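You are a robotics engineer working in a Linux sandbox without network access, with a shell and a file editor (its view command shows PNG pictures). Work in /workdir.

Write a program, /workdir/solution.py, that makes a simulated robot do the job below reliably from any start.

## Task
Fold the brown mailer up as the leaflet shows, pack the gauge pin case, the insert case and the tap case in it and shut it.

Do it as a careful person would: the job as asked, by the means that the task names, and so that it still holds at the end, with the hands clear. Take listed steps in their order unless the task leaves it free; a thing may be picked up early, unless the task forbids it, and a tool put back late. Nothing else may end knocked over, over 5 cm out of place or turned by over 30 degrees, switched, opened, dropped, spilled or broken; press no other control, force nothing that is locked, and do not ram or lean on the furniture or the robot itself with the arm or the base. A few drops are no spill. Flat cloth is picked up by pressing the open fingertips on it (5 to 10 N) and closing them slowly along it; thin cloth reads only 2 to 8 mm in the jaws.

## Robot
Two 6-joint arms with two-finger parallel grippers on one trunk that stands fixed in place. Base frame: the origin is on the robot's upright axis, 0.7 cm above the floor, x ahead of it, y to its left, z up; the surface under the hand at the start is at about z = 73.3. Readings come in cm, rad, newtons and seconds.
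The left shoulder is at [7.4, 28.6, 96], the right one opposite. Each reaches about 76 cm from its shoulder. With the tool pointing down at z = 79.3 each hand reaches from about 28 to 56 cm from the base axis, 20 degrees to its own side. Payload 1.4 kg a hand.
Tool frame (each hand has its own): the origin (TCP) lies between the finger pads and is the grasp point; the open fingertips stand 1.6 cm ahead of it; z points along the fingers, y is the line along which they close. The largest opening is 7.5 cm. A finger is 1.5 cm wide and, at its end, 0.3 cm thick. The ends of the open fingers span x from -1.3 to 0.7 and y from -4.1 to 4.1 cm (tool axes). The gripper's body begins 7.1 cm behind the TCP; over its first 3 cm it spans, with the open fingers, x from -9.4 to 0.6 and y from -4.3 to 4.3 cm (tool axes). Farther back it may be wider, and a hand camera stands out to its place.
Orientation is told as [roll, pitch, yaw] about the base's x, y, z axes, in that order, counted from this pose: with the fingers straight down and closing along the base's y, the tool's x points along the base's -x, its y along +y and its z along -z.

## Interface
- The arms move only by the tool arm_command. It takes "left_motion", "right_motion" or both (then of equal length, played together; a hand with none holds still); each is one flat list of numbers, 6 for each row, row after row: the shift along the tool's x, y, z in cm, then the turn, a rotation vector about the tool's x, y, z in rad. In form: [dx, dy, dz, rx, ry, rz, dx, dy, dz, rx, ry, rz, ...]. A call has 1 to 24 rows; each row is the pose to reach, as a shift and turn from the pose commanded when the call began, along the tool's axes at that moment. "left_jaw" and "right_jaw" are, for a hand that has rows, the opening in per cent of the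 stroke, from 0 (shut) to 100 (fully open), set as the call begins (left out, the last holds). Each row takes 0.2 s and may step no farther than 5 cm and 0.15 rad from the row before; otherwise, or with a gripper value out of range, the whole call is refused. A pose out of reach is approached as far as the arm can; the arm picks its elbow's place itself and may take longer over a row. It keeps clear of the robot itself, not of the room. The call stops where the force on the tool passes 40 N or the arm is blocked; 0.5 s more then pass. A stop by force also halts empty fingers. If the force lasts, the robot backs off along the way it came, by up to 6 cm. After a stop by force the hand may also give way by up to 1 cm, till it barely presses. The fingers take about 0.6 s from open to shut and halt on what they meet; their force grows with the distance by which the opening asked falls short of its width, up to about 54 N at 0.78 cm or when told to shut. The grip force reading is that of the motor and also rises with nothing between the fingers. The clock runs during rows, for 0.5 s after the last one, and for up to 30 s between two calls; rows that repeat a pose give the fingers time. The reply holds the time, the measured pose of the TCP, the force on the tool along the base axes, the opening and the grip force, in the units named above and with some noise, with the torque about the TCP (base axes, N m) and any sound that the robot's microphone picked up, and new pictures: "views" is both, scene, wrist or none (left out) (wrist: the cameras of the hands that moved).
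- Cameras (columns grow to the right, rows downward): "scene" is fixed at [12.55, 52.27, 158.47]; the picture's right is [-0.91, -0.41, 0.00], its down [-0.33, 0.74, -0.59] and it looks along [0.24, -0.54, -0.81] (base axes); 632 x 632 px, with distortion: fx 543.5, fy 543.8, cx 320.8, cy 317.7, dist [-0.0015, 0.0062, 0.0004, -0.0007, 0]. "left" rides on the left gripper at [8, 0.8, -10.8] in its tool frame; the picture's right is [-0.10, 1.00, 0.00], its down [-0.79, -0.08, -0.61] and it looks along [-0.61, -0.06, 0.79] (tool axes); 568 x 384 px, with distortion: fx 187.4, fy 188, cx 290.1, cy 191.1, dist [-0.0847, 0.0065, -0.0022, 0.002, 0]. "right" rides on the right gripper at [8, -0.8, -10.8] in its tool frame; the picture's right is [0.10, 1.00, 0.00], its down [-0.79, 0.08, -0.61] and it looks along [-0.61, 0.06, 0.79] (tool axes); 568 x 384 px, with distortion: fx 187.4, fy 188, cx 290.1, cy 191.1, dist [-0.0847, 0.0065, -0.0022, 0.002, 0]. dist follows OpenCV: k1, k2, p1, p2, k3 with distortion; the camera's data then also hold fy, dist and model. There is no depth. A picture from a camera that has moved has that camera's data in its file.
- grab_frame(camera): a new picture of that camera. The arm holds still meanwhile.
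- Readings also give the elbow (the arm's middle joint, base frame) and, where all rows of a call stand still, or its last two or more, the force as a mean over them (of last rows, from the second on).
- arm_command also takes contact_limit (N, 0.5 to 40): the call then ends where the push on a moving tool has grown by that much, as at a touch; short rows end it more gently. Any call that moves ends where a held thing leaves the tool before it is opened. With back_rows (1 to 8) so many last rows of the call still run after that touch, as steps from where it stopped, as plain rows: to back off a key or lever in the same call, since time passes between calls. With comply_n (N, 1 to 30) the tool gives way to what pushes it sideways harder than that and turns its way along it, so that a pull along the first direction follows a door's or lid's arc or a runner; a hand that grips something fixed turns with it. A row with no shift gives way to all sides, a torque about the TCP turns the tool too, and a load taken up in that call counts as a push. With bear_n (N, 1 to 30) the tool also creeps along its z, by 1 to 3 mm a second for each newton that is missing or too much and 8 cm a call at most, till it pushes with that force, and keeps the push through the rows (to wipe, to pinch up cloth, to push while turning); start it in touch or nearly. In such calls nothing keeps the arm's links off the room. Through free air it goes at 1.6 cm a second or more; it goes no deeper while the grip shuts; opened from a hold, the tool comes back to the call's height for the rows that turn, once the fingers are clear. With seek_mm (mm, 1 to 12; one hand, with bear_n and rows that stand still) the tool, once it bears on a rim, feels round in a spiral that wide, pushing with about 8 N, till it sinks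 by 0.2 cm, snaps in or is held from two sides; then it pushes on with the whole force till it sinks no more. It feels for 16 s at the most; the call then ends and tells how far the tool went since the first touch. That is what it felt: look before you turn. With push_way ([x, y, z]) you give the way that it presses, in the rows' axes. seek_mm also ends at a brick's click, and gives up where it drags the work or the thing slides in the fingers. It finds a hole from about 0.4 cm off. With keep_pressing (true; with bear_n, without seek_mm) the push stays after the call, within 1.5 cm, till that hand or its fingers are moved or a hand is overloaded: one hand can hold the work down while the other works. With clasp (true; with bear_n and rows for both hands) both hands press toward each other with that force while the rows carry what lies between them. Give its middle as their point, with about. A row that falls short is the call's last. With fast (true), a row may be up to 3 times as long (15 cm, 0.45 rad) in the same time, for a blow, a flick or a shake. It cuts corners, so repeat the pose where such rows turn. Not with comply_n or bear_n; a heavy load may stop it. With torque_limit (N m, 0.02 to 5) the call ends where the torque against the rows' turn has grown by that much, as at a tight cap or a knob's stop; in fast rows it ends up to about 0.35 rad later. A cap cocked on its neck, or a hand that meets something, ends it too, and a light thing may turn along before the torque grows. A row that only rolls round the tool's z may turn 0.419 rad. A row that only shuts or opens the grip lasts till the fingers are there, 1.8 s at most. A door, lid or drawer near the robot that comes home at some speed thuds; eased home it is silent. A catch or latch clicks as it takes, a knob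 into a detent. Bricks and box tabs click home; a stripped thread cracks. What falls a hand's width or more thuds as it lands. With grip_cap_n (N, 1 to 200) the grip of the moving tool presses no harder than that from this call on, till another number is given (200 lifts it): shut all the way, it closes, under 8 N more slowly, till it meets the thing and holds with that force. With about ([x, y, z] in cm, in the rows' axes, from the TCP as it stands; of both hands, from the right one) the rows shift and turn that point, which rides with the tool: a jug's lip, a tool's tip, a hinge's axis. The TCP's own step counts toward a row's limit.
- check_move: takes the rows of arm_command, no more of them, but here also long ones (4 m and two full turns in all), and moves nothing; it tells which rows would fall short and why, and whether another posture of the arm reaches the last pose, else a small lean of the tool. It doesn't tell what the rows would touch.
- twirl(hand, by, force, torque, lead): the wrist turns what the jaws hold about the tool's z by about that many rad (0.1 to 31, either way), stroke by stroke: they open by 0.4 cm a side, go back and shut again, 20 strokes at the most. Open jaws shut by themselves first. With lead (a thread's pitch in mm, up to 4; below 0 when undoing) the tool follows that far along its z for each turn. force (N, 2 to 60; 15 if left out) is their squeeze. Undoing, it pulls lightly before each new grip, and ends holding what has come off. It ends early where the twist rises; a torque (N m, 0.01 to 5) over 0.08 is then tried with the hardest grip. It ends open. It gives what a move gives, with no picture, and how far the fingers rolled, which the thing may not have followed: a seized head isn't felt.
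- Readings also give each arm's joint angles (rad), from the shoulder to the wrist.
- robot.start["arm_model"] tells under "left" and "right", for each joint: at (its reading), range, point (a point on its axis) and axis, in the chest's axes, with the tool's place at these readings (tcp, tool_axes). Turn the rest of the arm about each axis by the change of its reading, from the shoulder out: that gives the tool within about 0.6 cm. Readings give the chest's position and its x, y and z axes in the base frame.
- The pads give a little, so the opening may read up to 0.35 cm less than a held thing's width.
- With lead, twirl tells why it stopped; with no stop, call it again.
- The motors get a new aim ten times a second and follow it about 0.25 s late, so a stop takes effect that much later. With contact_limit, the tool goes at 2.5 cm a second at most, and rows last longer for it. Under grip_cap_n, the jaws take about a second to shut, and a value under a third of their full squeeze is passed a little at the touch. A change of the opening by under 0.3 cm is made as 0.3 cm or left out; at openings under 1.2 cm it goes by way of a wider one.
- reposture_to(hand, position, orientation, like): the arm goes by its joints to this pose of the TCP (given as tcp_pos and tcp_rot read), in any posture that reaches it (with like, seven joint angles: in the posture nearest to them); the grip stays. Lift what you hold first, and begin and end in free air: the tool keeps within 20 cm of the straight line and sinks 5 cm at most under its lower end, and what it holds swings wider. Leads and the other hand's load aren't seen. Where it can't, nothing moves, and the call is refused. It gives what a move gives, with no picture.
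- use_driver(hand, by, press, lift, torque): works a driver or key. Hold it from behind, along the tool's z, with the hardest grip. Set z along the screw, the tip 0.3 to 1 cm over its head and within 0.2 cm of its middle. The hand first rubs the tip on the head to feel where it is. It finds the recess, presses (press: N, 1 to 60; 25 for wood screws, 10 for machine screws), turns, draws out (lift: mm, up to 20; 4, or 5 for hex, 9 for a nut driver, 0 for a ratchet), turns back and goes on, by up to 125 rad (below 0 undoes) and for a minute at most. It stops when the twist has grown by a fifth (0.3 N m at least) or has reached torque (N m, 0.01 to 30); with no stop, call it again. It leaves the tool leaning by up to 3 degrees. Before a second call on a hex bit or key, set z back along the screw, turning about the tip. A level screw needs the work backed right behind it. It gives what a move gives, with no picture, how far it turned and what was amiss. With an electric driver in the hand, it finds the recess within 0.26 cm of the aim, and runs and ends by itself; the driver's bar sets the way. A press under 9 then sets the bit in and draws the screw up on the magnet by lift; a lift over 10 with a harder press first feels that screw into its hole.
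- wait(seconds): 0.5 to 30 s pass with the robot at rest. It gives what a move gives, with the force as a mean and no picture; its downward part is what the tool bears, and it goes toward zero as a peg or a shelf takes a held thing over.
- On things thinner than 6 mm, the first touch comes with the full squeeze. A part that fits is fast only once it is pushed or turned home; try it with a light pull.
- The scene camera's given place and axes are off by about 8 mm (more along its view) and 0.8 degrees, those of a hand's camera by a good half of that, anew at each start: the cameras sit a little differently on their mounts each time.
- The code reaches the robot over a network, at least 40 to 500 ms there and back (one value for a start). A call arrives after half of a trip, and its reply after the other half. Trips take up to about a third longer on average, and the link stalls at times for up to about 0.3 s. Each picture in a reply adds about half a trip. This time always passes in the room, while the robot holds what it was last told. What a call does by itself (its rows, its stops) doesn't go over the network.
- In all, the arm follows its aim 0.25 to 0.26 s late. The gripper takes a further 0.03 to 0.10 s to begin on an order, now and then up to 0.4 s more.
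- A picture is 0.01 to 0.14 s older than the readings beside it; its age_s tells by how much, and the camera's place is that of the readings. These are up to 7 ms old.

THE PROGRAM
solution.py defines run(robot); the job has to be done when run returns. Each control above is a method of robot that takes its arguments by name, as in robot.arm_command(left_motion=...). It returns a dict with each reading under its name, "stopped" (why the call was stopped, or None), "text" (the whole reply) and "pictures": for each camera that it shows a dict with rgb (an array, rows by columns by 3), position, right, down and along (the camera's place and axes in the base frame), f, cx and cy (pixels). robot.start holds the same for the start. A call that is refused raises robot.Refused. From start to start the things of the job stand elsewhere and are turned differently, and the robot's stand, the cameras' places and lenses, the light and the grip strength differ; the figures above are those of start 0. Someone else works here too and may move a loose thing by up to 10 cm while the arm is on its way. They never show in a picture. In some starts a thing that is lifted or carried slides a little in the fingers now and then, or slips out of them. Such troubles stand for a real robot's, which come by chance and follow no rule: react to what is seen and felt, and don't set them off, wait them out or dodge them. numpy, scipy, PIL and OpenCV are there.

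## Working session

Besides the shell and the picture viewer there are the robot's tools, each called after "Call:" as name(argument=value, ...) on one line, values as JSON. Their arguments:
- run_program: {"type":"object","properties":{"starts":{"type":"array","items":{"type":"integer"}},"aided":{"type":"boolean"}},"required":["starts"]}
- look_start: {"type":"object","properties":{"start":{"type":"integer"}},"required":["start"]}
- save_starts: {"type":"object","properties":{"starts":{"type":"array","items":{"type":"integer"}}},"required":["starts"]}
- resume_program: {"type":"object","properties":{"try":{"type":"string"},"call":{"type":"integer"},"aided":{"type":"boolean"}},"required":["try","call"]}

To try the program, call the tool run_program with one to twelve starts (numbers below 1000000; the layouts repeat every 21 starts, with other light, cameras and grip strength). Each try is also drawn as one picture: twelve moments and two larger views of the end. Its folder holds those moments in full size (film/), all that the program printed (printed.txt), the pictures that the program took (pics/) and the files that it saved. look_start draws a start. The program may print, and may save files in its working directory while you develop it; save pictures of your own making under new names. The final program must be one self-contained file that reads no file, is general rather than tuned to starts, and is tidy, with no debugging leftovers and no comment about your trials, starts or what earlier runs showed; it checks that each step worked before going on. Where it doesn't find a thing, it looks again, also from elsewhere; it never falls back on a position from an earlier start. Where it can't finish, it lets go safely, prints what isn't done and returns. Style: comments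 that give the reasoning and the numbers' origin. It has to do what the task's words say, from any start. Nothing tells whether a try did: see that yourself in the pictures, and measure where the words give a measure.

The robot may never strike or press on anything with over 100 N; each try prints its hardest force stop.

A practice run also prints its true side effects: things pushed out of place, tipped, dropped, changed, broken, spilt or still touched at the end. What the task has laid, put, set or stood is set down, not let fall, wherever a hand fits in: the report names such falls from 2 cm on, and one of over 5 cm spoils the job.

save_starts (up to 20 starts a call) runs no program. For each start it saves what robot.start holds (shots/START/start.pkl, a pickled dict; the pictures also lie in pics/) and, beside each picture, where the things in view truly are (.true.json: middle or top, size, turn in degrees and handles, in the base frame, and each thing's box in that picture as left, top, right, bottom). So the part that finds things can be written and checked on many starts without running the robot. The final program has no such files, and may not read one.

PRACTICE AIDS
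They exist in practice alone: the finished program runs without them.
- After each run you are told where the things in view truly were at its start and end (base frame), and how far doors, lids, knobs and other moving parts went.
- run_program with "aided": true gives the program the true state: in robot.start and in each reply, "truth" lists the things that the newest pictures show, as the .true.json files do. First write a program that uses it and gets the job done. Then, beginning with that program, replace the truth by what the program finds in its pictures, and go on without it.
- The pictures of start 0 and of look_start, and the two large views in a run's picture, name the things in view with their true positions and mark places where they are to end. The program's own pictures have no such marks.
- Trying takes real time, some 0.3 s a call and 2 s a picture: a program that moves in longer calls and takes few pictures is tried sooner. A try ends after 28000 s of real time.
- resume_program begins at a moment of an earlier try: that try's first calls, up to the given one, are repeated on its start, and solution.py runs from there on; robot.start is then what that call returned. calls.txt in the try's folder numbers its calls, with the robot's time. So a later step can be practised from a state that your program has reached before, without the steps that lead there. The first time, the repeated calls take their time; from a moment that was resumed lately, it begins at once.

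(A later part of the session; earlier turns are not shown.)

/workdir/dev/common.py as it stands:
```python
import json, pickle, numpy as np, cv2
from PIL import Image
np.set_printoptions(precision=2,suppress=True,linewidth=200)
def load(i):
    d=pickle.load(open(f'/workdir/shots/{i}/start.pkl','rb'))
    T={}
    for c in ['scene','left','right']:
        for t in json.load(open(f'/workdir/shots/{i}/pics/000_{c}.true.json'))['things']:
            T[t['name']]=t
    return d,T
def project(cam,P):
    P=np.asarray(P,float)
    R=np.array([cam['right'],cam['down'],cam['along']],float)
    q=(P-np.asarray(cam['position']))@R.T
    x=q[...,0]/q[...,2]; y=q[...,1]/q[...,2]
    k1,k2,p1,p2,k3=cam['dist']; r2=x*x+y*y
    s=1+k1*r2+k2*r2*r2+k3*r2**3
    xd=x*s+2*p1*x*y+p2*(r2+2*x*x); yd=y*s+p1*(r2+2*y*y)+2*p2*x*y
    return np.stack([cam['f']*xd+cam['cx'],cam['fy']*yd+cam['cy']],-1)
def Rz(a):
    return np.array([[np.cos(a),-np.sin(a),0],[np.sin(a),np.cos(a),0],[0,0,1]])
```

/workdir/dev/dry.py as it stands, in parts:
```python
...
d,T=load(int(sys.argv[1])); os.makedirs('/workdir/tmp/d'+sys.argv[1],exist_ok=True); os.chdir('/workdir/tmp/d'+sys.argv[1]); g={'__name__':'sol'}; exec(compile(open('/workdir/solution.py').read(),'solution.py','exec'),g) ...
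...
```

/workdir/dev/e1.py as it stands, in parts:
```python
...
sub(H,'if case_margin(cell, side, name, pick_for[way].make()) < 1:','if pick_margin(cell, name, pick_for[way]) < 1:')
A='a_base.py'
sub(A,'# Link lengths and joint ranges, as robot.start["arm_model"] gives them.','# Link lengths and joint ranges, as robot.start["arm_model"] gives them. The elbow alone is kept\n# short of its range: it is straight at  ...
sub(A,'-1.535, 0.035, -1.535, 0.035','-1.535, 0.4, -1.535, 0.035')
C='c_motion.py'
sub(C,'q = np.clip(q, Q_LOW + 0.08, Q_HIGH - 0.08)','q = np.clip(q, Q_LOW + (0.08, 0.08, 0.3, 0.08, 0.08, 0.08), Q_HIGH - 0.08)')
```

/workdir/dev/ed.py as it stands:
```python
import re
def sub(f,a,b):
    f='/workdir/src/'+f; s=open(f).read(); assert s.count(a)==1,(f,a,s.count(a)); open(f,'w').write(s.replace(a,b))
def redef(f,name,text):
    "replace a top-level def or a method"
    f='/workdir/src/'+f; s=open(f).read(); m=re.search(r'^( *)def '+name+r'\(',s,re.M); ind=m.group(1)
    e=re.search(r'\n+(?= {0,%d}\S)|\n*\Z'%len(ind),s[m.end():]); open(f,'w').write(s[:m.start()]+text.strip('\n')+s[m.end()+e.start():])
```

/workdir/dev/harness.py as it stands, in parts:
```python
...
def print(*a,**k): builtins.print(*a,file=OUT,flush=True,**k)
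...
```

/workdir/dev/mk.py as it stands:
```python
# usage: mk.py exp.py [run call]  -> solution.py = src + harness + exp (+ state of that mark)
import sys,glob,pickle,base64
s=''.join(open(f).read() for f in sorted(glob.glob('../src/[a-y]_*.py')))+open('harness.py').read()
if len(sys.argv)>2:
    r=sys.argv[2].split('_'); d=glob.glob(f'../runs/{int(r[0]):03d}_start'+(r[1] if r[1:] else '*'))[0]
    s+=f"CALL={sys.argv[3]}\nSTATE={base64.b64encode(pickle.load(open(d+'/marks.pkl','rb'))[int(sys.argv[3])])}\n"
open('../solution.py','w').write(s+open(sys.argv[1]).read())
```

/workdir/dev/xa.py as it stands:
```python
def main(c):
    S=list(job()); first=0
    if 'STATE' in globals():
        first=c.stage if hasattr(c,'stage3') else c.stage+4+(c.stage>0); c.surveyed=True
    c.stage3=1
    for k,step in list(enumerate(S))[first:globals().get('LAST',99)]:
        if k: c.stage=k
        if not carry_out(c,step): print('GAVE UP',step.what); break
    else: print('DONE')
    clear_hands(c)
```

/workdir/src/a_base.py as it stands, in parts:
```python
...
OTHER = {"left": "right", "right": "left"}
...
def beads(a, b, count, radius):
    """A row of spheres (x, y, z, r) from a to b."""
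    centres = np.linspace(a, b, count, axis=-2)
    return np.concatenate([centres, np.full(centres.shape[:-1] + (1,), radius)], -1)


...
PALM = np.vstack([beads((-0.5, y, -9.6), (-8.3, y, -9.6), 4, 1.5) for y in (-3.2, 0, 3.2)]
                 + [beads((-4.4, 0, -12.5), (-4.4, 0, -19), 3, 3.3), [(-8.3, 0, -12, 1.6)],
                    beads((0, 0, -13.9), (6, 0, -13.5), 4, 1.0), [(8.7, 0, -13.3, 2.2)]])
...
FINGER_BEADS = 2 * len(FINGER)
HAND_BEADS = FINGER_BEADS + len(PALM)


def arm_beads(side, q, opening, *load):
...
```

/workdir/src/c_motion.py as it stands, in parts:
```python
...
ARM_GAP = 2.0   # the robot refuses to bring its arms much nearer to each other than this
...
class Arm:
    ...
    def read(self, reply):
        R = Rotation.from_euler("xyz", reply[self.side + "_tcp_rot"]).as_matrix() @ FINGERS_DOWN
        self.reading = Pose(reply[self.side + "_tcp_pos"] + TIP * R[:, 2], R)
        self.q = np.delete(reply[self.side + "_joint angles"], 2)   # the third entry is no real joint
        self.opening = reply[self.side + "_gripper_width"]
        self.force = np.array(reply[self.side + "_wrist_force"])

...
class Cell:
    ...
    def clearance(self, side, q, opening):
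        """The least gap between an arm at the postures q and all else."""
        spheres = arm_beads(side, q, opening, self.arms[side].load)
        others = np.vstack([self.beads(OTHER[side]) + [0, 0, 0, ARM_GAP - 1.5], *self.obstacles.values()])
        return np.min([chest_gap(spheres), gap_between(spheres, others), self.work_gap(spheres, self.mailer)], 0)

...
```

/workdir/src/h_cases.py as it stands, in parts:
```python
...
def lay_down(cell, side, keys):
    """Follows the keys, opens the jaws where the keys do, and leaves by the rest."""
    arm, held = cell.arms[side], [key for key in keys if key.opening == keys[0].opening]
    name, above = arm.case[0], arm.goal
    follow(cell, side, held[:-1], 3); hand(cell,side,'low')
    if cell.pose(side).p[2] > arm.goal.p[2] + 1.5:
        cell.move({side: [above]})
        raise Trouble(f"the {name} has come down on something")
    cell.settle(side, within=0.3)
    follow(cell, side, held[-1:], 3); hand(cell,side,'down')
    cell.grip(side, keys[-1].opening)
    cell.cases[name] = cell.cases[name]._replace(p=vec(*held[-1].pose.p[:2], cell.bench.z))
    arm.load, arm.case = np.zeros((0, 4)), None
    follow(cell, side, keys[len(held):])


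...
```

```bash
cd /workdir/dev; cat > e2.py <<'E'
exec(open('ed.py').read())
C='c_motion.py'
sub(C,'''        others = np.vstack([self.beads(OTHER[side]) + [0, 0, 0, ARM_GAP - 1.5], *self.obstacles.values()])
''','''        other_arm = self.beads(OTHER[side]) + [0, 0, 0, ARM_GAP - 1.5]
        other_arm[-UPPER_BEADS:, 3] += 3   # the robot gives its elbows a wider berth
        others = np.vstack([other_arm, *self.obstacles.values()])
''')
sub('a_base.py','HAND_BEADS = FINGER_BEADS + len(PALM)\n','HAND_BEADS = FINGER_BEADS + len(PALM)\nUPPER_BEADS = 9   # the last ones, from the forearm\'s middle up\n')
E
python3 e2.py; cat ../src/f_walls.py; cat dryall.sh
```

```text
# ------------------------------------------------------------------ the front and back walls

# A crease that is held folded for DWELL seconds keeps about 0.65 of what lay beyond its first
# 15 degrees. So a wall stays upright only after a fold to some 150 degrees.
ELASTIC, KEPT, DWELL = 15.0, 0.65, 15.0
PRIED = 16.0   # from this angle on a finger gets under a wall's edge


def rest_after(angle):
    return KEPT * max(angle - ELASTIC, 0)


def crease_moment(angle, length):
    """What it takes (N cm) to fold a crease on at this angle; felt at the wrist on the front wall."""
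    return length * np.interp(angle, (0, ELASTIC, 180), (0, 0.65, 1.8))


def expect_rest(cell, folded):
    cell.tracker.assume({name: max(rest_after(angle), cell.mailer.angles[name])
                         for name, angle in folded.angles.items() if angle > cell.mailer.angles[name] + 5}, 8)


def pry_keys(mailer, along, camera, lean, top=62):
    """Raises the front wall's free edge. One open finger presses the floor down near the crease,
    the other squeezes against the cut edge, and the hand rolls over the first."""
    outward, beside, inside = vec(0, -1, 0), vec(camera, 0, 0), 0.8

    def key(roll, press, outer, lift=0.0):
        """outer is the part of the press that the outer finger bears."""
        angle = max(roll + np.degrees(np.arcsin(inside * sind(roll) / HEIGHT)), mailer.angles["front wall"])
        opening = inside * cosd(roll) + HEIGHT * cosd(angle - roll)
        half = opening / 2 * (cosd(roll) * outward + sind(roll) * UP)
        tip = vec(along, inside - HALF_DEPTH, lift + HALF_CARD + 0.25 * sind(max(roll, 0)) + 0.55 * sind(lean))
        fingers = cosd(lean) * (sind(roll) * outward - cosd(roll) * UP) - sind(lean) * beside
        return Key(mailer.pose(tip + half, fingers, beside, -press * UP, np.cross(half, UP) * (press - 2 * outer)),
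                   opening + 0.9 * (roll < 0), mailer.bent({"front wall": angle}))

    # At -2.4 degrees one fingertip is on the card and the other on the bench. Both slide a little as
    # the jaws shut, which evens out their load. 22 N then keep the inner one from sliding on.
    return [key(-2.4, 0, 0, 1.5), key(-2.4, 0, 0), key(-2.4, 18, 6), key(0, 22, 0),
            *(key(roll, 22, -2.5) for roll in np.linspace(4, top, 7))]


def pry(cell):
    way = arrange(cell, ways(pry_keys, lean=(12, 0), along=(-5, 5), camera=(-1, 1)), front_ways()); print('  pry',way.side,way.make.keywords)
    side = way.side
    stand_by(cell, OTHER[side], way.make(cell.mailer))
    keys = approach(cell, way)
    follow(cell, side, keys[1:3]); hand(cell,side,'press')
    cell.grip(side, 0, grip_cap_n=16); hand(cell,side,f'squeeze {cell.reply[side+"_grasp_force"]}')
    # The pause after each step lets the jaws take up their slack.
    for reached in range(3, len(keys)):
        follow(cell, side, [keys[reached]], 6); hand(cell,side,'roll')
        if cell.arms[side].opening < HEIGHT - 1.3:   # the edge has slipped out
            break
    else:
        cell.wait(DWELL)
    # Rolled back this far, the outer finger lets the wall spring back without pressing it down.
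    cell.move({side: [shifted(keys[max(reached - 3, 3)].pose, 0)]}, 8, {side: STROKE})
    withdraw(cell, side, 3)
    expect_rest(cell, keys[reached].mailer)
    look(cell, anywhere("front wall", 0, 60), shift=2); tell(cell,f'{cell.match:.2f}')


def twist_keys(mailer, name, grasp, start, yielding=0, top=154):
    """Folds a pinched wall over, pressing down so that the bench takes the crease's moment."""
    keys = []
    for angle in np.linspace(start, top, 7):
        shape = mailer.bent({grasp.panel: -yielding * max(angle - 90, 0) / (top - 90), name: angle})
        keys.append(Key(grasp_pose(shape, grasp, 0, 8, crease_moment(angle, 19) / 6), 0.3, shape))
    shape = mailer.bent({name: 88})
    return keys + [Key(grasp_pose(shape, grasp, back), 2.6, shape) for back in (0, 4)]


def fold_keys(mailer, name, grasp, opening, yielding=0, least=30):
    """The hand clears the bench from `least` degrees on. A wall that is lower is scooped up by its edge."""
    angle, edge = mailer.angles[name], PANELS[name].outward * (HALF_DEPTH + HEIGHT)
    shape = mailer.bent({name: max(angle, least)})
    lower = (mailer.point(edge, name) - shape.point(edge, name)) * (angle > PRIED - 5)
    keys = [Key(shifted(grasp_pose(shape, grasp, back), lower * (back > 0)), opening, shape) for back in (2 * opening, 2, 0)]
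    return keys + twist_keys(mailer, name, grasp, shape.angles[name], yielding)


def front_ways():
    grasps = [Grasp("front wall", along, slant, camera) for slant in (75, 60, 90, 45) for along in (-5, 5) for camera in (-1, 1)]
    return ways(partial(fold_keys, name="front wall", opening=2.0), grasp=grasps)


def twist(cell, side, wall, keys):
    follow(cell, side, keys[:-2], 6)
    cell.wait(DWELL); hand(cell,side,'top'); snap(cell,'top',OTHER[side])
    cell.move({side: [shifted(key.pose, 0) for key in (keys[-4], keys[-2])]}, 7)
    let_go(cell, side)
    cell.tracker.expect(keys[-1].mailer, 2)
    expect_rest(cell, keys[-3].mailer)
    cell.tracker.assume({f"{end} {wall} ear": -18 for end in SIDE}, 8)   # the side walls have bent them back
    if wall == "back":
        cell.tracker.assume({"lid": 0, side + " lid wing": -11}, 6)
    look(cell, anywhere(wall + " wall", 10, 105), shift=2); tell(cell,f'{cell.match:.2f}')


def fold_wall(cell, wall, options):
    way = arrange(cell, options); print('  fold',way.side,way.make.keywords)
    stand_by(cell, OTHER[way.side], way.make(cell.mailer))
    keys = approach(cell, way)
    follow(cell, way.side, keys[1:3]); hand(cell,way.side,'in')
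    pinch(cell, way.side)
    twist(cell, way.side, wall, keys[3:])


FRONT_CREASE = vec(0, -HALF_DEPTH, 0)
SAG = 42.0   # by up to so much the front crease opens under the weight of the rest of the blank


def tipped(mailer, tilt, lift=0.0, **angles):
    return mailer.bent({name + " wall": angle for name, angle in angles.items()}).tilted((tilt, 0, 0), FRONT_CREASE, lift)


def ear_grasp(side):
    """The lid leaves nothing but an ear to take the back wall by. It may yield at the end of the fold."""
    return Grasp(side + " back ear", -12.5 * SIDE[side], 42, -SIDE[side])


def back_keys(mailer, side, shift, yielding, tilt, held):
    """The holder lifts the mailer by its front wall, which gives the other hand room to pinch the ear.
    Once it is up it may shift it toward the lid, to where the flat blank would not have had room."""
    grasp, rest = ear_grasp(side), mailer.angles["back wall"]
    there = Mailer(mailer.point(shift * vec(0.6 * SIDE[side], 0.8, 0)), mailer.R, mailer.angles)
    raised, shown = (tipped(shape, tilt - rest, 5, front=mailer.angles["front wall"] - SAG) for shape in (mailer, there))
    down = tipped(there, 45 - rest, front=min(85 - rest, mailer.angles["front wall"]))
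    keys = [Key(None, 0, raised, grasp_pose(raised, held))]
    keys += [Key(grasp_pose(shape, grasp, back), opening, shape, grasp_pose(shape, held))
             for shape, back, opening in ((shown, 8, 3.5), (shown, 0, 3.5), (down, 0, 0.3))]
    for share in (0.3, 0.6, 0.85):
        shape = tipped(there, (45 - rest) * (1 - share), back=rest + (60 - rest) * share)
        keys.append(Key(grasp_pose(shape, grasp, 0, 1.5, 2 * HALF_DEPTH), 0.3, shape))
    return hold_keys(mailer, held) + keys + twist_keys(there, "back wall", grasp, 60, yielding)


def back_ways():
    options = []
    for (side, s), (shift, grasps) in itertools.product(SIDE.items(), (
            (0, ((3, 60, -1), (3, 60, 1), (3, 80, -1), (3, 80, 1))), (7, ((3, 80, -1), (5.5, 110, -1))))):
        held = [Grasp("front wall", along * s, slant, camera * s) for along, slant, camera in grasps]
        options += sided_ways(partial(back_keys, shift=shift), side, yielding=(30, 45), tilt=(25, 35), held=held)
    return options


def hold_up(cell, holder, keys):
    """Lifts the mailer by its front wall, and sees how far the rest of it sags."""
    key = keys[-1]
    follow(cell, holder, keys)
    cell.settle(holder, within=0.3); hand(cell,holder,'tipped')
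    cell.tracker.expect(key.mailer, 0.5)
    cell.tracker.assume({"front wall": key.mailer.angles["front wall"]})
    shapes = [tipped(key.mailer, more, front=key.mailer.angles["front wall"] + more) for more in range(-30, 31, 3)]
    hanging = cell.tracker.likeliest(cell.views(), shapes, ~CARRIED["front wall"]); tell(cell,f"hanging {hanging.angles['front wall']:.0f}")
    cell.tracker.expect(hanging, 0.5)
    cell.tracker.assume({name: hanging.angles[name] for name in ("front wall", "back wall", "lid")}, 4)


def raise_back_wall(cell):
    if cell.mailer.angles["front wall"] < 72:   # a failed try has bent it open
        fold_wall(cell, "front", front_ways())
    if cell.mailer.angles["back wall"] > 50:   # then its ears are within reach as it stands
        return fold_wall(cell, "back", [way for side in SIDE for way in ways(
            partial(fold_keys, name="back wall", grasp=ear_grasp(side), opening=3.5), [side], yielding=(30, 45))])
    way = arrange(cell, back_ways()); print('  back',way.side,way.make.keywords)
    side, holder = way.side, OTHER[way.side]
    keys = take_hold(cell, way).make(cell.mailer)
    hold_up(cell, holder, holding(way.make(cell.mailer))[3:5])
    look(cell, shift=1.5); tell(cell,f'tipped {cell.match:.2f}')
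    reach = approach(cell, Way(side, lambda mailer: [
        Key(riding(key.pose, side + " back ear", key.mailer, mailer), key.opening, mailer) for key in keys[:2]]))
    tell(cell,f'near {cell.match:.2f}')
    follow(cell, side, reach[1:]); hand(cell,side,'in')
    pinch(cell, side)
    cell.move({side: [keys[2].pose], holder: [keys[2].hold]})
    cell.tracker.expect(keys[2].mailer, 1)
    cell.tracker.assume({"front wall": keys[3].mailer.angles["front wall"]})
    let_go(cell, holder)
    stand_by(cell, holder, keys); snap(cell,'alone',holder,side)
    twist(cell, side, "back", keys[3:])
# dry-runs the given layouts, two at a time
cd /workdir/dev; for i in "$@"; do echo $i; done | xargs -P2 -I{} sh -c 'OMP_NUM_THREADS=1 OPENBLAS_NUM_THREADS=1 timeout 120 python3 dry.py {} > ../tmp/err{}.txt 2>&1'
for i in "$@"; do echo "$i: drags $(grep -c '^  drag' ../tmp/d$i/out.txt) carries $(grep -c '^  carry' ../tmp/d$i/out.txt) picks $(grep -c '^  pick' ../tmp/d$i/out.txt) $(grep edge ../tmp/d$i/out.txt) $(tail -2 ../tmp/d$i/out.txt | tr '\n' ' ')"; grep -B1 TROUBLE ../tmp/d$i/out.txt | grep -v '^--' | paste - - | uniq -c | cut -c1-220; cat ../tmp/err$i.txt | tail -3; done
```

```bash
cd /workdir/dev; python3 mk.py xa.py; (sh dryall.sh 0 1 2 3 4 5 6 7 8 9 10 11 12 13 14 15 16 17 18 19 20 > ../tmp/dry.txt 2>&1 &) ; cat > prys.py <<'E'
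import glob,re,sys
for f in sorted(sum([glob.glob(f'/workdir/runs/{p}/out.txt') for p in sys.argv[1:]],[])):
    L=open(f).read().split('\n')
    for i,l in enumerate(L):
        if l.startswith('  pry'):
            o=[]; 
            for m in L[i+1:]:
                if m.startswith('  >>'): o.append(re.search(r'FW=\S+|$',m)[0]); break
                if 'TROUBLE' in m: o.append('TROUBLE'); break
                g=re.search(r'(press|squeeze \S+|roll) at \[(.*?)\] err \[(.*?)\] \[(.*?)\] F \[(.*?)\] T \[(.*?)\] w (\S+)',m)
                if g: o.append((f'{g[1][8:]} e[{g[3]}] F[{g[5]}] T[{g[6]}] '.replace('. ',' ').replace('  ',' ') if 'sq' in g[1] else '')+(g[7] if g[1]!='press' else ''))
            k=eval(l[l.index('{'):]); print(f.split('/')[3][1:].replace('start',''),l.split()[1][0],k['lean'],k['along'],k['camera'],*o)
E
python3 prys.py '059_*' '06[0-3]_*'
```

```text
59_1 l 12 -5 -1  11.8 e[-0.4 -0.1 -0.2] F[-2 -0 20.] T[60 5 -8.] 6.84 6.84 6.8 6.73 6.04 5.4 5.4 5.4 5.4 FW=32/35
59_10 l 12 -5 -1  12.8 e[-0.5 -0.3 -0.3] F[ 0 -2 21.] T[63 23 -2.] 6.7 6.7 6.67 6.55 6.06 TROUBLE
59_10 l 12 -5 -1  14.8 e[-0.4 -0.6 -0.4] F[ 2 -1 23.] T[61 26 -6.] 6.24 6.23 6.22 5.51 5.36 5.34 5.33 5.32 4.88 FW=41/44
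59_15 l 12 5 -1  10.2 e[-0.3 -0.4 -0.3] F[ 2 -0 18.] T[41 32 0.] 6.62 6.62 6.53 6.48 5.78 5.4 5.38 5.38 5.38 FW=30/34
59_18 r 12 -5 -1  11.9 e[-0.4 -0.2 -0.4] F[ 3 -0 21.] T[50 17 -5.] 6.14 6.14 6.12 5.98 4.54 2.32 FW=6/5
59_18 r 12 -5 -1  10.1 e[-0.5 0 -0.3] F[-2 -1 20.] T[ 60  7 -11.] 6.7 6.7 6.66 6.58 5.64 5.38 5.38 5.36 5.32 FW=37/38
59_19 l 12 5 1  13.6 e[ 0.3 -0 -0.4] F[-2 -1 21.] T[ 48 -25  0.] 6.96 6.96 6.93 6.57 6.09 5.4 5.4 5.4 5.37 FW=37/36
59_8 l 12 5 1  13.2 e[ 0.5 -0.2 -0.4] F[-2 -0 20.] T[ 58 -22  5.] 6.45 6.45 6.32 5.51 5.37 5.37 5.37 5.37 5.37 FW=37/35
62_104 l 12 -5 -1  10.2 e[-0.3 -0.8 -0.2] F[ 1 -0 20.] T[22 16 -4.] 5.65 5.63 5.6 5.56 5.44 5.35 5.35 5.35 5.35 FW=29/34
62_107 l 12 -5 1  12.1 e[ 0.5 0.1 -0.2] F[ 1 -0 20.] T[ 68 -12  7.] 6.86 6.86 6.86 6.73 6.53 5.87 5.38 5.38 TROUBLE
62_108 r 12 5 1  13.2 e[ 0.1 -0.2 -0.1] F[ 2 -0 20.] T[54 -3 5.] 6.69 6.69 6.69 6.61 6.27 5.74 5.4 5.4 5.4 FW=31/34
62_109 r 12 -5 1  14.0 e[ 0.1 -0.1 0 ] F[-1 -1 20.] T[41 4 9.] 6.58 6.58 6.55 6.48 6.07 5.38 5.38 5.38 5.38 FW=32/35
62_110 r 12 5 1  10.1 e[ 0.1 -0.2 -0.2] F[ 1 -1 21.] T[55 -6 3.] 6.56 6.56 6.48 6.44 5.76 5.4 5.36 5.36 5.36 FW=33/35
62_112 l 12 5 1  13.1 e[ 0.7 -0.2 -0 ] F[ 2 -1 25.] T[57 -2 10.] 6.64 6.63 6.61 6.54 6.43 5.44 5.36 5.35 5.35 FW=36/36
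62_114 r 12 -5 1  13.6 e[ 0.3 -0.1 -0 ] F[-3 -1 23.] T[44 1 6.] 6.6 6.6 6.58 6.26 5.4 5.4 5.38 5.38 5.38 FW=32/35
63_105 l 12 5 -1  10.6 e[-0.2 -0.4 -0.1] F[-5 1 20.] T[38 1 -4.] 6.22 6.22 6.22 6.12 5.98 5.41 5.41 5.41 5.37 FW=30/34
63_106 l 12 -5 -1  10.2 e[-0.3 -0.4 -0.1] F[ 1 -1 22.] T[43 11 -7.] 6.5 6.5 6.47 6.41 5.52 3.28 FW=8/8
63_106 l 12 -5 -1  9.9 e[-0.5 -0.3 -0.1] F[-2 -1 21.] T[ 54  5 -11.] 6.61 6.61 6.52 6.24 5.46 5.35 5.35 5.35 5.24 FW=36/40
63_107 l 12 -5 1  9.1 e[ 0.6 0 -0.3] F[-2 -0 20.] T[ 49 -10 10.] 6.96 6.93 6.93 6.86 6.7 5.87 TROUBLE
63_107 l 12 -5 1  9.5 e[ 0.5 0 -0.4] F[ 2 -1 21.] T[ 53 -11  4.] 6.8 6.77 6.7 6.53 5.94 5.31 5.25 5.12 5.12 FW=47/46
63_111 l 12 5 -1  10.4 e[-0.7 -0.4 -0.2] F[-1 -0 22.] T[52 3 -4.] 6.44 6.44 6.4 6.34 4.98 2.74 FW=5/7
63_111 l 12 5 -1  10.0 e[-0.4 -0.4 -0.2] F[ 1 -1 21.] T[46 6 -7.] 6.07 6.04 6.04 5.97 5.35 5.35 5.35 5.35 5.35 FW=35/39
63_112 l 12 5 1  13.1 e[ 0.4 -0.2 0 ] F[-0 -2 24.] T[68 -2 10.] 6.59 6.59 6.57 6.42 5.7 3.44 FW=8/7
63_112 l 12 5 1  11.3 e[ 0.2 -0.4 -0.1] F[-0 -1 22.] T[54 -5 12.] 6.13 6.12 6.1 6.0 5.35 5.35 5.35 5.34 5.31 FW=39/40
63_113 l 12 5 1  13.8 e[ 0.4 0.1 -0.3] F[-1 -0 21.] T[ 71 -22 11.] 6.97 6.97 6.95 6.53 5.87 5.39 5.39 5.39 5.39 FW=36/35
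63_114 r 12 -5 1  14.6 e[ 0.4 -0.1 0.1] F[-1 -0 21.] T[38 3 11.] 6.6 6.6 6.58 6.24 5.57 5.4 5.38 5.38 5.38 FW=33/35
63_115 l 12 -5 -1  14.0 e[-0.6 -0.6 -0.2] F[-1 -1 21.] T[51 17 -3.] 5.93 5.93 5.91 5.57 5.41 5.38 5.38 2.32 FW=15/17
63_115 l 12 -5 -1  12.6 e[-0.6 -0.8 -0.2] F[-1 -3 21.] T[63 21 -3.] 5.38 5.38 5.36 5.31 5.22 5.17 5.13 4.76 4.23 FW=39/42
```

```bash
cd /workdir/dev; sleep 500; cat ../tmp/dry.txt | cut -c1-200
```

```text
0: drags 1 carries 7 picks 4   edge 22.5 0.0 leaflet 69.0 DONE == MARK 540 end t 1039.1999999999996 cpu 31 
      1 pack the gauge pin case: the gauge pin case has come down on something	TROUBLE 13 ['carry_out', 'pack', 'ld', 'lay_down']
      1 pack the tap case: the tap case has come down on something	TROUBLE 13 ['carry_out', 'pack', 'ld', 'lay_down']
      1 shut the lid: the lid's flaps would not go in	TROUBLE 7 ['carry_out', 'shut_lid']
1: drags 1 carries 8 picks 5   edge 23.5 -0.12 leaflet 69.0 DONE == MARK 567 end t 1098.2999999999988 cpu 38 
      1 pack the gauge pin case: the gauge pin case has come down on something	TROUBLE 13 ['carry_out', 'pack', 'ld', 'lay_down']
      1 pack the tap case: the tap case has come down on something	TROUBLE 13 ['carry_out', 'pack', 'ld', 'lay_down']
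      1 shut the lid: the lid's flaps would not go in	TROUBLE 7 ['carry_out', 'shut_lid']
2: drags 0 carries 6 picks 6   edge 20.5 -0.03 leaflet 72.0 DONE == MARK 539 end t 1039.499999999999 cpu 51 
      1 pack the gauge pin case: the gauge pin case has come down on something	TROUBLE 13 ['carry_out', 'pack', 'ld', 'lay_down']
      1 pack the tap case: the tap case has come down on something	TROUBLE 13 ['carry_out', 'pack', 'ld', 'lay_down']
      1 shut the lid: the lid's flaps would not go in	TROUBLE 7 ['carry_out', 'shut_lid']
3: drags 1 carries 8 picks 5   edge 30.5 0.05 leaflet 74.0 DONE == MARK 555 end t 1086.499999999999 cpu 33 
      1 pack the gauge pin case: the gauge pin case has come down on something	TROUBLE 13 ['carry_out', 'pack', 'ld', 'lay_down']
      1 pack the tap case: the tap case has come down on something	TROUBLE 13 ['carry_out', 'pack', 'ld', 'lay_down']
      1 shut the lid: the lid's flaps would not go in	TROUBLE 7 ['carry_out', 'shut_lid']
4: drags 1 carries 6 picks 5   edge 17.0 0.06 leaflet 59.0 DONE == MARK 544 end t 1050.3999999999994 cpu 44 
      1 pack the gauge pin case: the gauge pin case has come down on something	TROUBLE 13 ['carry_out', 'pack', 'ld', 'lay_down']
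      1 pack the tap case: the tap case has come down on something	TROUBLE 13 ['carry_out', 'pack', 'ld', 'lay_down']
      1 shut the lid: the lid's flaps would not go in	TROUBLE 7 ['carry_out', 'shut_lid']
5: drags 0 carries 6 picks 5   edge 31.5 0.15 leaflet 81.0 DONE == MARK 508 end t 970.1999999999992 cpu 27 
      1 pack the gauge pin case: the gauge pin case has come down on something	TROUBLE 13 ['carry_out', 'pack', 'ld', 'lay_down']
      1 pack the tap case: the tap case has come down on something	TROUBLE 13 ['carry_out', 'pack', 'ld', 'lay_down']
6: drags 1 carries 6 picks 6   edge 17.0 -0.03 leaflet 64.0 DONE == MARK 546 end t 1052.5999999999992 cpu 51 
      1 pack the gauge pin case: the gauge pin case has come down on something	TROUBLE 13 ['carry_out', 'pack', 'ld', 'lay_down']
      1 pack the tap case: the tap case has come down on something	TROUBLE 13 ['carry_out', 'pack', 'ld', 'lay_down']
      1 shut the lid: the lid's flaps would not go in	TROUBLE 7 ['carry_out', 'shut_lid']
7: drags 1 carries 7 picks 5   edge 17.5 -0.06 leaflet 65.0 DONE == MARK 558 end t 1068.999999999999 cpu 54 
      1 pack the gauge pin case: the gauge pin case has come down on something	TROUBLE 13 ['carry_out', 'pack', 'ld', 'lay_down']
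      1 pack the tap case: the tap case has come down on something	TROUBLE 13 ['carry_out', 'pack', 'ld', 'lay_down']
      1 shut the lid: the lid's flaps would not go in	TROUBLE 7 ['carry_out', 'shut_lid']
8: drags 1 carries 12 picks 5   edge 32.5 0.0 leaflet 76.0 DONE == MARK 683 end t 1401.499999999996 cpu 51 
      1 pack the gauge pin case: the gauge pin case has come down on something	TROUBLE 13 ['carry_out', 'pack', 'ld', 'lay_down']
      1 pack the tap case: the tap case has come down on something	TROUBLE 13 ['carry_out', 'pack', 'ld', 'lay_down']
      4 shut the lid: the lid's flaps would not go in	TROUBLE 7 ['carry_out', 'shut_lid']
9: drags 1 carries 6 picks 5   edge 18.5 0.09 leaflet 56.0 DONE == MARK 541 end t 1036.0999999999995 cpu 52 
      1 pack the gauge pin case: the gauge pin case has come down on something	TROUBLE 13 ['carry_out', 'pack', 'ld', 'lay_down']
      1 pack the tap case: the tap case has come down on something	TROUBLE 13 ['carry_out', 'pack', 'ld', 'lay_down']
      1 shut the lid: the lid's flaps would not go in	TROUBLE 7 ['carry_out', 'shut_lid']
10: drags 1 carries 6 picks 5   edge 19.5 0.06 leaflet 66.0 DONE == MARK 539 end t 1035.2999999999997 cpu 57 
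      1 pack the gauge pin case: the gauge pin case has come down on something	TROUBLE 13 ['carry_out', 'pack', 'ld', 'lay_down']
      1 pack the tap case: the tap case has come down on something	TROUBLE 13 ['carry_out', 'pack', 'ld', 'lay_down']
      1 shut the lid: the lid's flaps would not go in	TROUBLE 7 ['carry_out', 'shut_lid']
11: drags 0 carries 10 picks 4   edge 32.5 -0.1 leaflet 79.0 DONE == MARK 581 end t 1119.099999999998 cpu 41 
      1 pack the gauge pin case: the gauge pin case has come down on something	TROUBLE 13 ['carry_out', 'pack', 'ld', 'lay_down']
      1 pack the tap case: the tap case has come down on something	TROUBLE 13 ['carry_out', 'pack', 'ld', 'lay_down']
      1 shut the lid: the lid's flaps would not go in	TROUBLE 7 ['carry_out', 'shut_lid']
12: drags 1 carries 7 picks 5   edge 23.5 0.08 leaflet 72.0 DONE == MARK 551 end t 1073.8999999999992 cpu 40 
      1 pack the gauge pin case: the gauge pin case has come down on something	TROUBLE 13 ['carry_out', 'pack', 'ld', 'lay_down']
      1 pack the tap case: the tap case has come down on something	TROUBLE 13 ['carry_out', 'pack', 'ld', 'lay_down']
      1 shut the lid: the lid's flaps would not go in	TROUBLE 7 ['carry_out', 'shut_lid']
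13: drags 1 carries 9 picks 5   edge 16.5 -0.03 leaflet 63.0 DONE == MARK 578 end t 1137.1999999999982 cpu 47 
      1 pack the gauge pin case: the gauge pin case has come down on something	TROUBLE 13 ['carry_out', 'pack', 'ld', 'lay_down']
      1 pack the tap case: the tap case has come down on something	TROUBLE 13 ['carry_out', 'pack', 'ld', 'lay_down']
      1 shut the lid: the lid's flaps would not go in	TROUBLE 7 ['carry_out', 'shut_lid']
14: drags 1 carries 8 picks 3   edge 31.5 0.12 leaflet 81.0 DONE == MARK 550 end t 1054.199999999999 cpu 30 
      1 pack the gauge pin case: the gauge pin case has come down on something	TROUBLE 13 ['carry_out', 'pack', 'ld', 'lay_down']
      1 pack the tap case: the tap case has come down on something	TROUBLE 13 ['carry_out', 'pack', 'ld', 'lay_down']
      1 shut the lid: the lid's flaps would not go in	TROUBLE 7 ['carry_out', 'shut_lid']
15: drags 1 carries 8 picks 5   edge 27.5 -0.09 leaflet 77.0 DONE == MARK 559 end t 1080.2999999999993 cpu 38 
      1 pack the gauge pin case: the gauge pin case has come down on something	TROUBLE 13 ['carry_out', 'pack', 'ld', 'lay_down']
      1 pack the tap case: the tap case has come down on something	TROUBLE 13 ['carry_out', 'pack', 'ld', 'lay_down']
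      1 shut the lid: the lid's flaps would not go in	TROUBLE 7 ['carry_out', 'shut_lid']
16: drags 1 carries 6 picks 4   edge 21.5 0.0 leaflet 71.0 DONE == MARK 488 end t 943.3999999999991 cpu 36 
      1 pack the gauge pin case: the gauge pin case has come down on something	TROUBLE 13 ['carry_out', 'pack', 'ld', 'lay_down']
      1 pack the tap case: the tap case has come down on something	TROUBLE 13 ['carry_out', 'pack', 'ld', 'lay_down']
17: drags 1 carries 9 picks 4   edge 22.0 0.12 leaflet 69.0 DONE == MARK 559 end t 1075.499999999999 cpu 53 
      1 pack the gauge pin case: the gauge pin case has come down on something	TROUBLE 13 ['carry_out', 'pack', 'ld', 'lay_down']
      1 pack the tap case: the tap case has come down on something	TROUBLE 13 ['carry_out', 'pack', 'ld', 'lay_down']
      1 shut the lid: the lid's flaps would not go in	TROUBLE 7 ['carry_out', 'shut_lid']
18: drags 1 carries 7 picks 4   edge 26.0 -0.06 leaflet 68.0 DONE == MARK 498 end t 937.5999999999997 cpu 39 
      1 pack the gauge pin case: the gauge pin case has come down on something	TROUBLE 13 ['carry_out', 'pack', 'ld', 'lay_down']
      1 pack the tap case: the tap case has come down on something	TROUBLE 13 ['carry_out', 'pack', 'ld', 'lay_down']
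19: drags 1 carries 15 picks 5   edge 34.0 0.12 leaflet 84.0 DONE == MARK 795 end t 1632.8999999999933 cpu 46 
      1 pack the gauge pin case: the gauge pin case has come down on something	TROUBLE 13 ['carry_out', 'pack', 'ld', 'lay_down']
      1 pack the tap case: the tap case has come down on something	TROUBLE 13 ['carry_out', 'pack', 'ld', 'lay_down']
      6 shut the lid: the lid's flaps would not go in	TROUBLE 7 ['carry_out', 'shut_lid']
20: drags 1 carries 6 picks 5   edge 26.5 0.12 leaflet 76.0 DONE == MARK 514 end t 977.599999999999 cpu 33 
      1 pack the gauge pin case: the gauge pin case has come down on something	TROUBLE 13 ['carry_out', 'pack', 'ld', 'lay_down']
      1 pack the tap case: the tap case has come down on something	TROUBLE 13 ['carry_out', 'pack', 'ld', 'lay_down']
```

```bash
cd /workdir/dev; grep -n -B3 -A3 "come down" ../tmp/d0/out.txt | cut -c1-200 | head -12; grep -n "def ld" -A8 dry.py; grep -n "def arm_command" -A22 dry.py
```

```text
107-  cs 288 gauge 0.00 [ 28. -45.] 100 | None 0 None
108-    291 r gripped 0.1 at [ 44.9 -16.    0.5] err [-0.1 -0.  -0. ] [-0.  0.  0.] F [0. 0. 0.] T [-1. -2. -1.] w 1.9
109-    298 r low at [4.6 0.9 4.1] err [-0.7  0.5  1.8] [ 2.  2. -1.] F [0. 0. 0.] T [-1. -2. -1.] w 1.9
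110:pack the gauge pin case: the gauge pin case has come down on something
111-TROUBLE 13 ['carry_out', 'pack', 'ld', 'lay_down']
112-  >> 302 recovered 0.95 [44.  -0.  73.7] -90 | None None FW=90/nan? BW=88/nan? LID=3/nan? RFE=86/nan? RBE=86/nan? ROW=90/nan? RWT=86/nan? RIW=93/nan? LFE=86/nan? LBE=86/nan? LOW=90/nan? LWT=86/nan
113-  carry left {'lift': 1.5, 'slant': 75, 'along': -4, 'camera': -1} [ 44.     0.   -70.01] goal [ 44.     0.   -70.01]
--
130-  cs 348 tap c 0.00 [ 51.4 -39.7] 176 | None 0 None
131-    352 r gripped 0.1 at [31.3 30.7  0.5] err [ 0. -0. -0.] [ 0. -0. -0.] F [-0.  0.  0.] T [ 1. -2. -1.] w 1.9
132-    364 r low at [-3.  -2.3  4.1] err [-0.8  0.   2.2] [ 0.  2. -0.] F [-0.  0.  0.] T [ 1. -2. -1.] w 1.9
133:pack the tap case: the tap case has come down on something
44:def ld(c,side,keys):
45-    name=c.arms[side].case[0]
46-    k=[key for key in keys if key.opening == keys[0].opening][-1]; y=k.pose.R[:,1]
47-    c.cases[name]=Case(vec(*k.pose.p[:2],c.bench.z+.3*in_box(c.mailer,k.pose.p)),np.arctan2(y[1],y[0])+np.pi/2); _ld(c,side,keys)
48-g['lay_down']=ld
49-_fo=g['follow']
50-def fo(c,side,keys,*a,**k):
51-    _fo(c,side,keys,*a,**k)
52-    if sys._getframe(1).f_code.co_name=='fetch':
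12:    def arm_command(s,**k):
13-        e=s.d=dict(s.d,stopped=None,text=''); e['time_s']+=.5+.2*max([0]+[len(k.get(h+'_motion',[]))//6 for h in SIDE])
14-        if k: e['pictures']={}
15-        for h in SIDE:
16-            p,R=s.P[h][:2]
17-            if h+'_motion' in k:
18-                m=np.array(k[h+'_motion'][-6:]); Q=R@turn(m[3:]); p,R=p-TIP*R[:,2]+R@m[:3]+TIP*Q[:,2],Q; s.P[h]=Pose(p,R)
19-            q=joints_for(h,p,R)[0]; q=np.clip(np.delete(e[h+'_joint angles'],2),q-LAG,q+LAG); p,R=chain(h,q)[:2]
20-            e[h+'_joint angles']=np.insert(q,2,0); e[h+'_tcp_pos']=p-TIP*R[:,2]; e[h+'_tcp_rot']=Rotation.from_matrix(R@FINGERS_DOWN).as_euler('xyz')
21-            if h+'_jaw' in k: e[h+'_gripper_width']=max({CASE_GRIP:1.9,16:5.5}.get(k.get('grip_cap_n'),.26),k[h+'_jaw']*.075)
22-        return e
23-    def wait(s,**k): return s.d
24-    def grab_frame(s,camera):
25-        if hasattr(g['CELL'],'stage'): s.m=g['CELL'].mailer; s.c.tracker=g['CELL'].tracker
26-        v=View(camera,d['pictures'][camera]); v.q=np.delete(s.d.get(camera+'_joint angles',np.zeros(7)),2); s.c.tracker.aim(v)
27-        uv=np.stack(np.meshgrid(np.arange(.5,v.light.shape[1],2),np.arange(.5,v.light.shape[0],2)),-1)
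28-        hit=np.isfinite(card_hits(s.m,v.p,v.rays(uv).reshape(-1,3))[0]).reshape(uv.shape[:2]); im=cv2.resize(np.uint8(np.where(hit[...,None],[180,155,120],[165,165,165])),None,fx=2,fy=2)
29-        if camera in SIDE:
30-            a=chain(camera,v.q+s.c.tracker.offset(camera))
31-            for sg in (1,-1): cv2.fillConvexPoly(im,cv2.convexHull(np.int32(16*v.project(a.p+((vec((0.55,0.03,0),(0.55,0.2,0),(0.6,0.65,-2.4),(-2.8,0,-2.4),(-0.7,0,-0.15))+[0,s.d[camera+'_gripper_width']/2,0])*[1,sg,1])@a.R.T))),(30,30,30),cv2.LINE_AA,4)
32-        return dict(pictures={camera:{**d['pictures'][camera],'rgb':im}},text='',stopped=None)
33-def real(t):
34-    v=t.view('scene',d['pictures']['scene'],np.vstack([arm_beads(h,np.delete(d[h+'_joint angles'],2),7.5)+[0,0,0,2] for h in SIDE])); return v
```

```bash
cd /workdir/dev; sed -i 's/arm.goal.p\[2\] + 1.5:/arm.goal.p[2] + 2.5:/' ../src/h_cases.py; python3 mk.py xa.py; sh dryall.sh 9 8 | cut -c1-200
```

```text
9: drags 1 carries 6 picks 5   edge 18.5 0.09 leaflet 56.0 DONE == MARK 547 end t 1057.4999999999984 cpu 51 
      1 shut the lid: the lid's flaps would not go in	TROUBLE 7 ['carry_out', 'shut_lid']
8: drags 1 carries 12 picks 5   edge 32.5 0.0 leaflet 76.0 DONE == MARK 691 end t 1422.2999999999965 cpu 50 
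      4 shut the lid: the lid's flaps would not go in	TROUBLE 7 ['carry_out', 'shut_lid']
```

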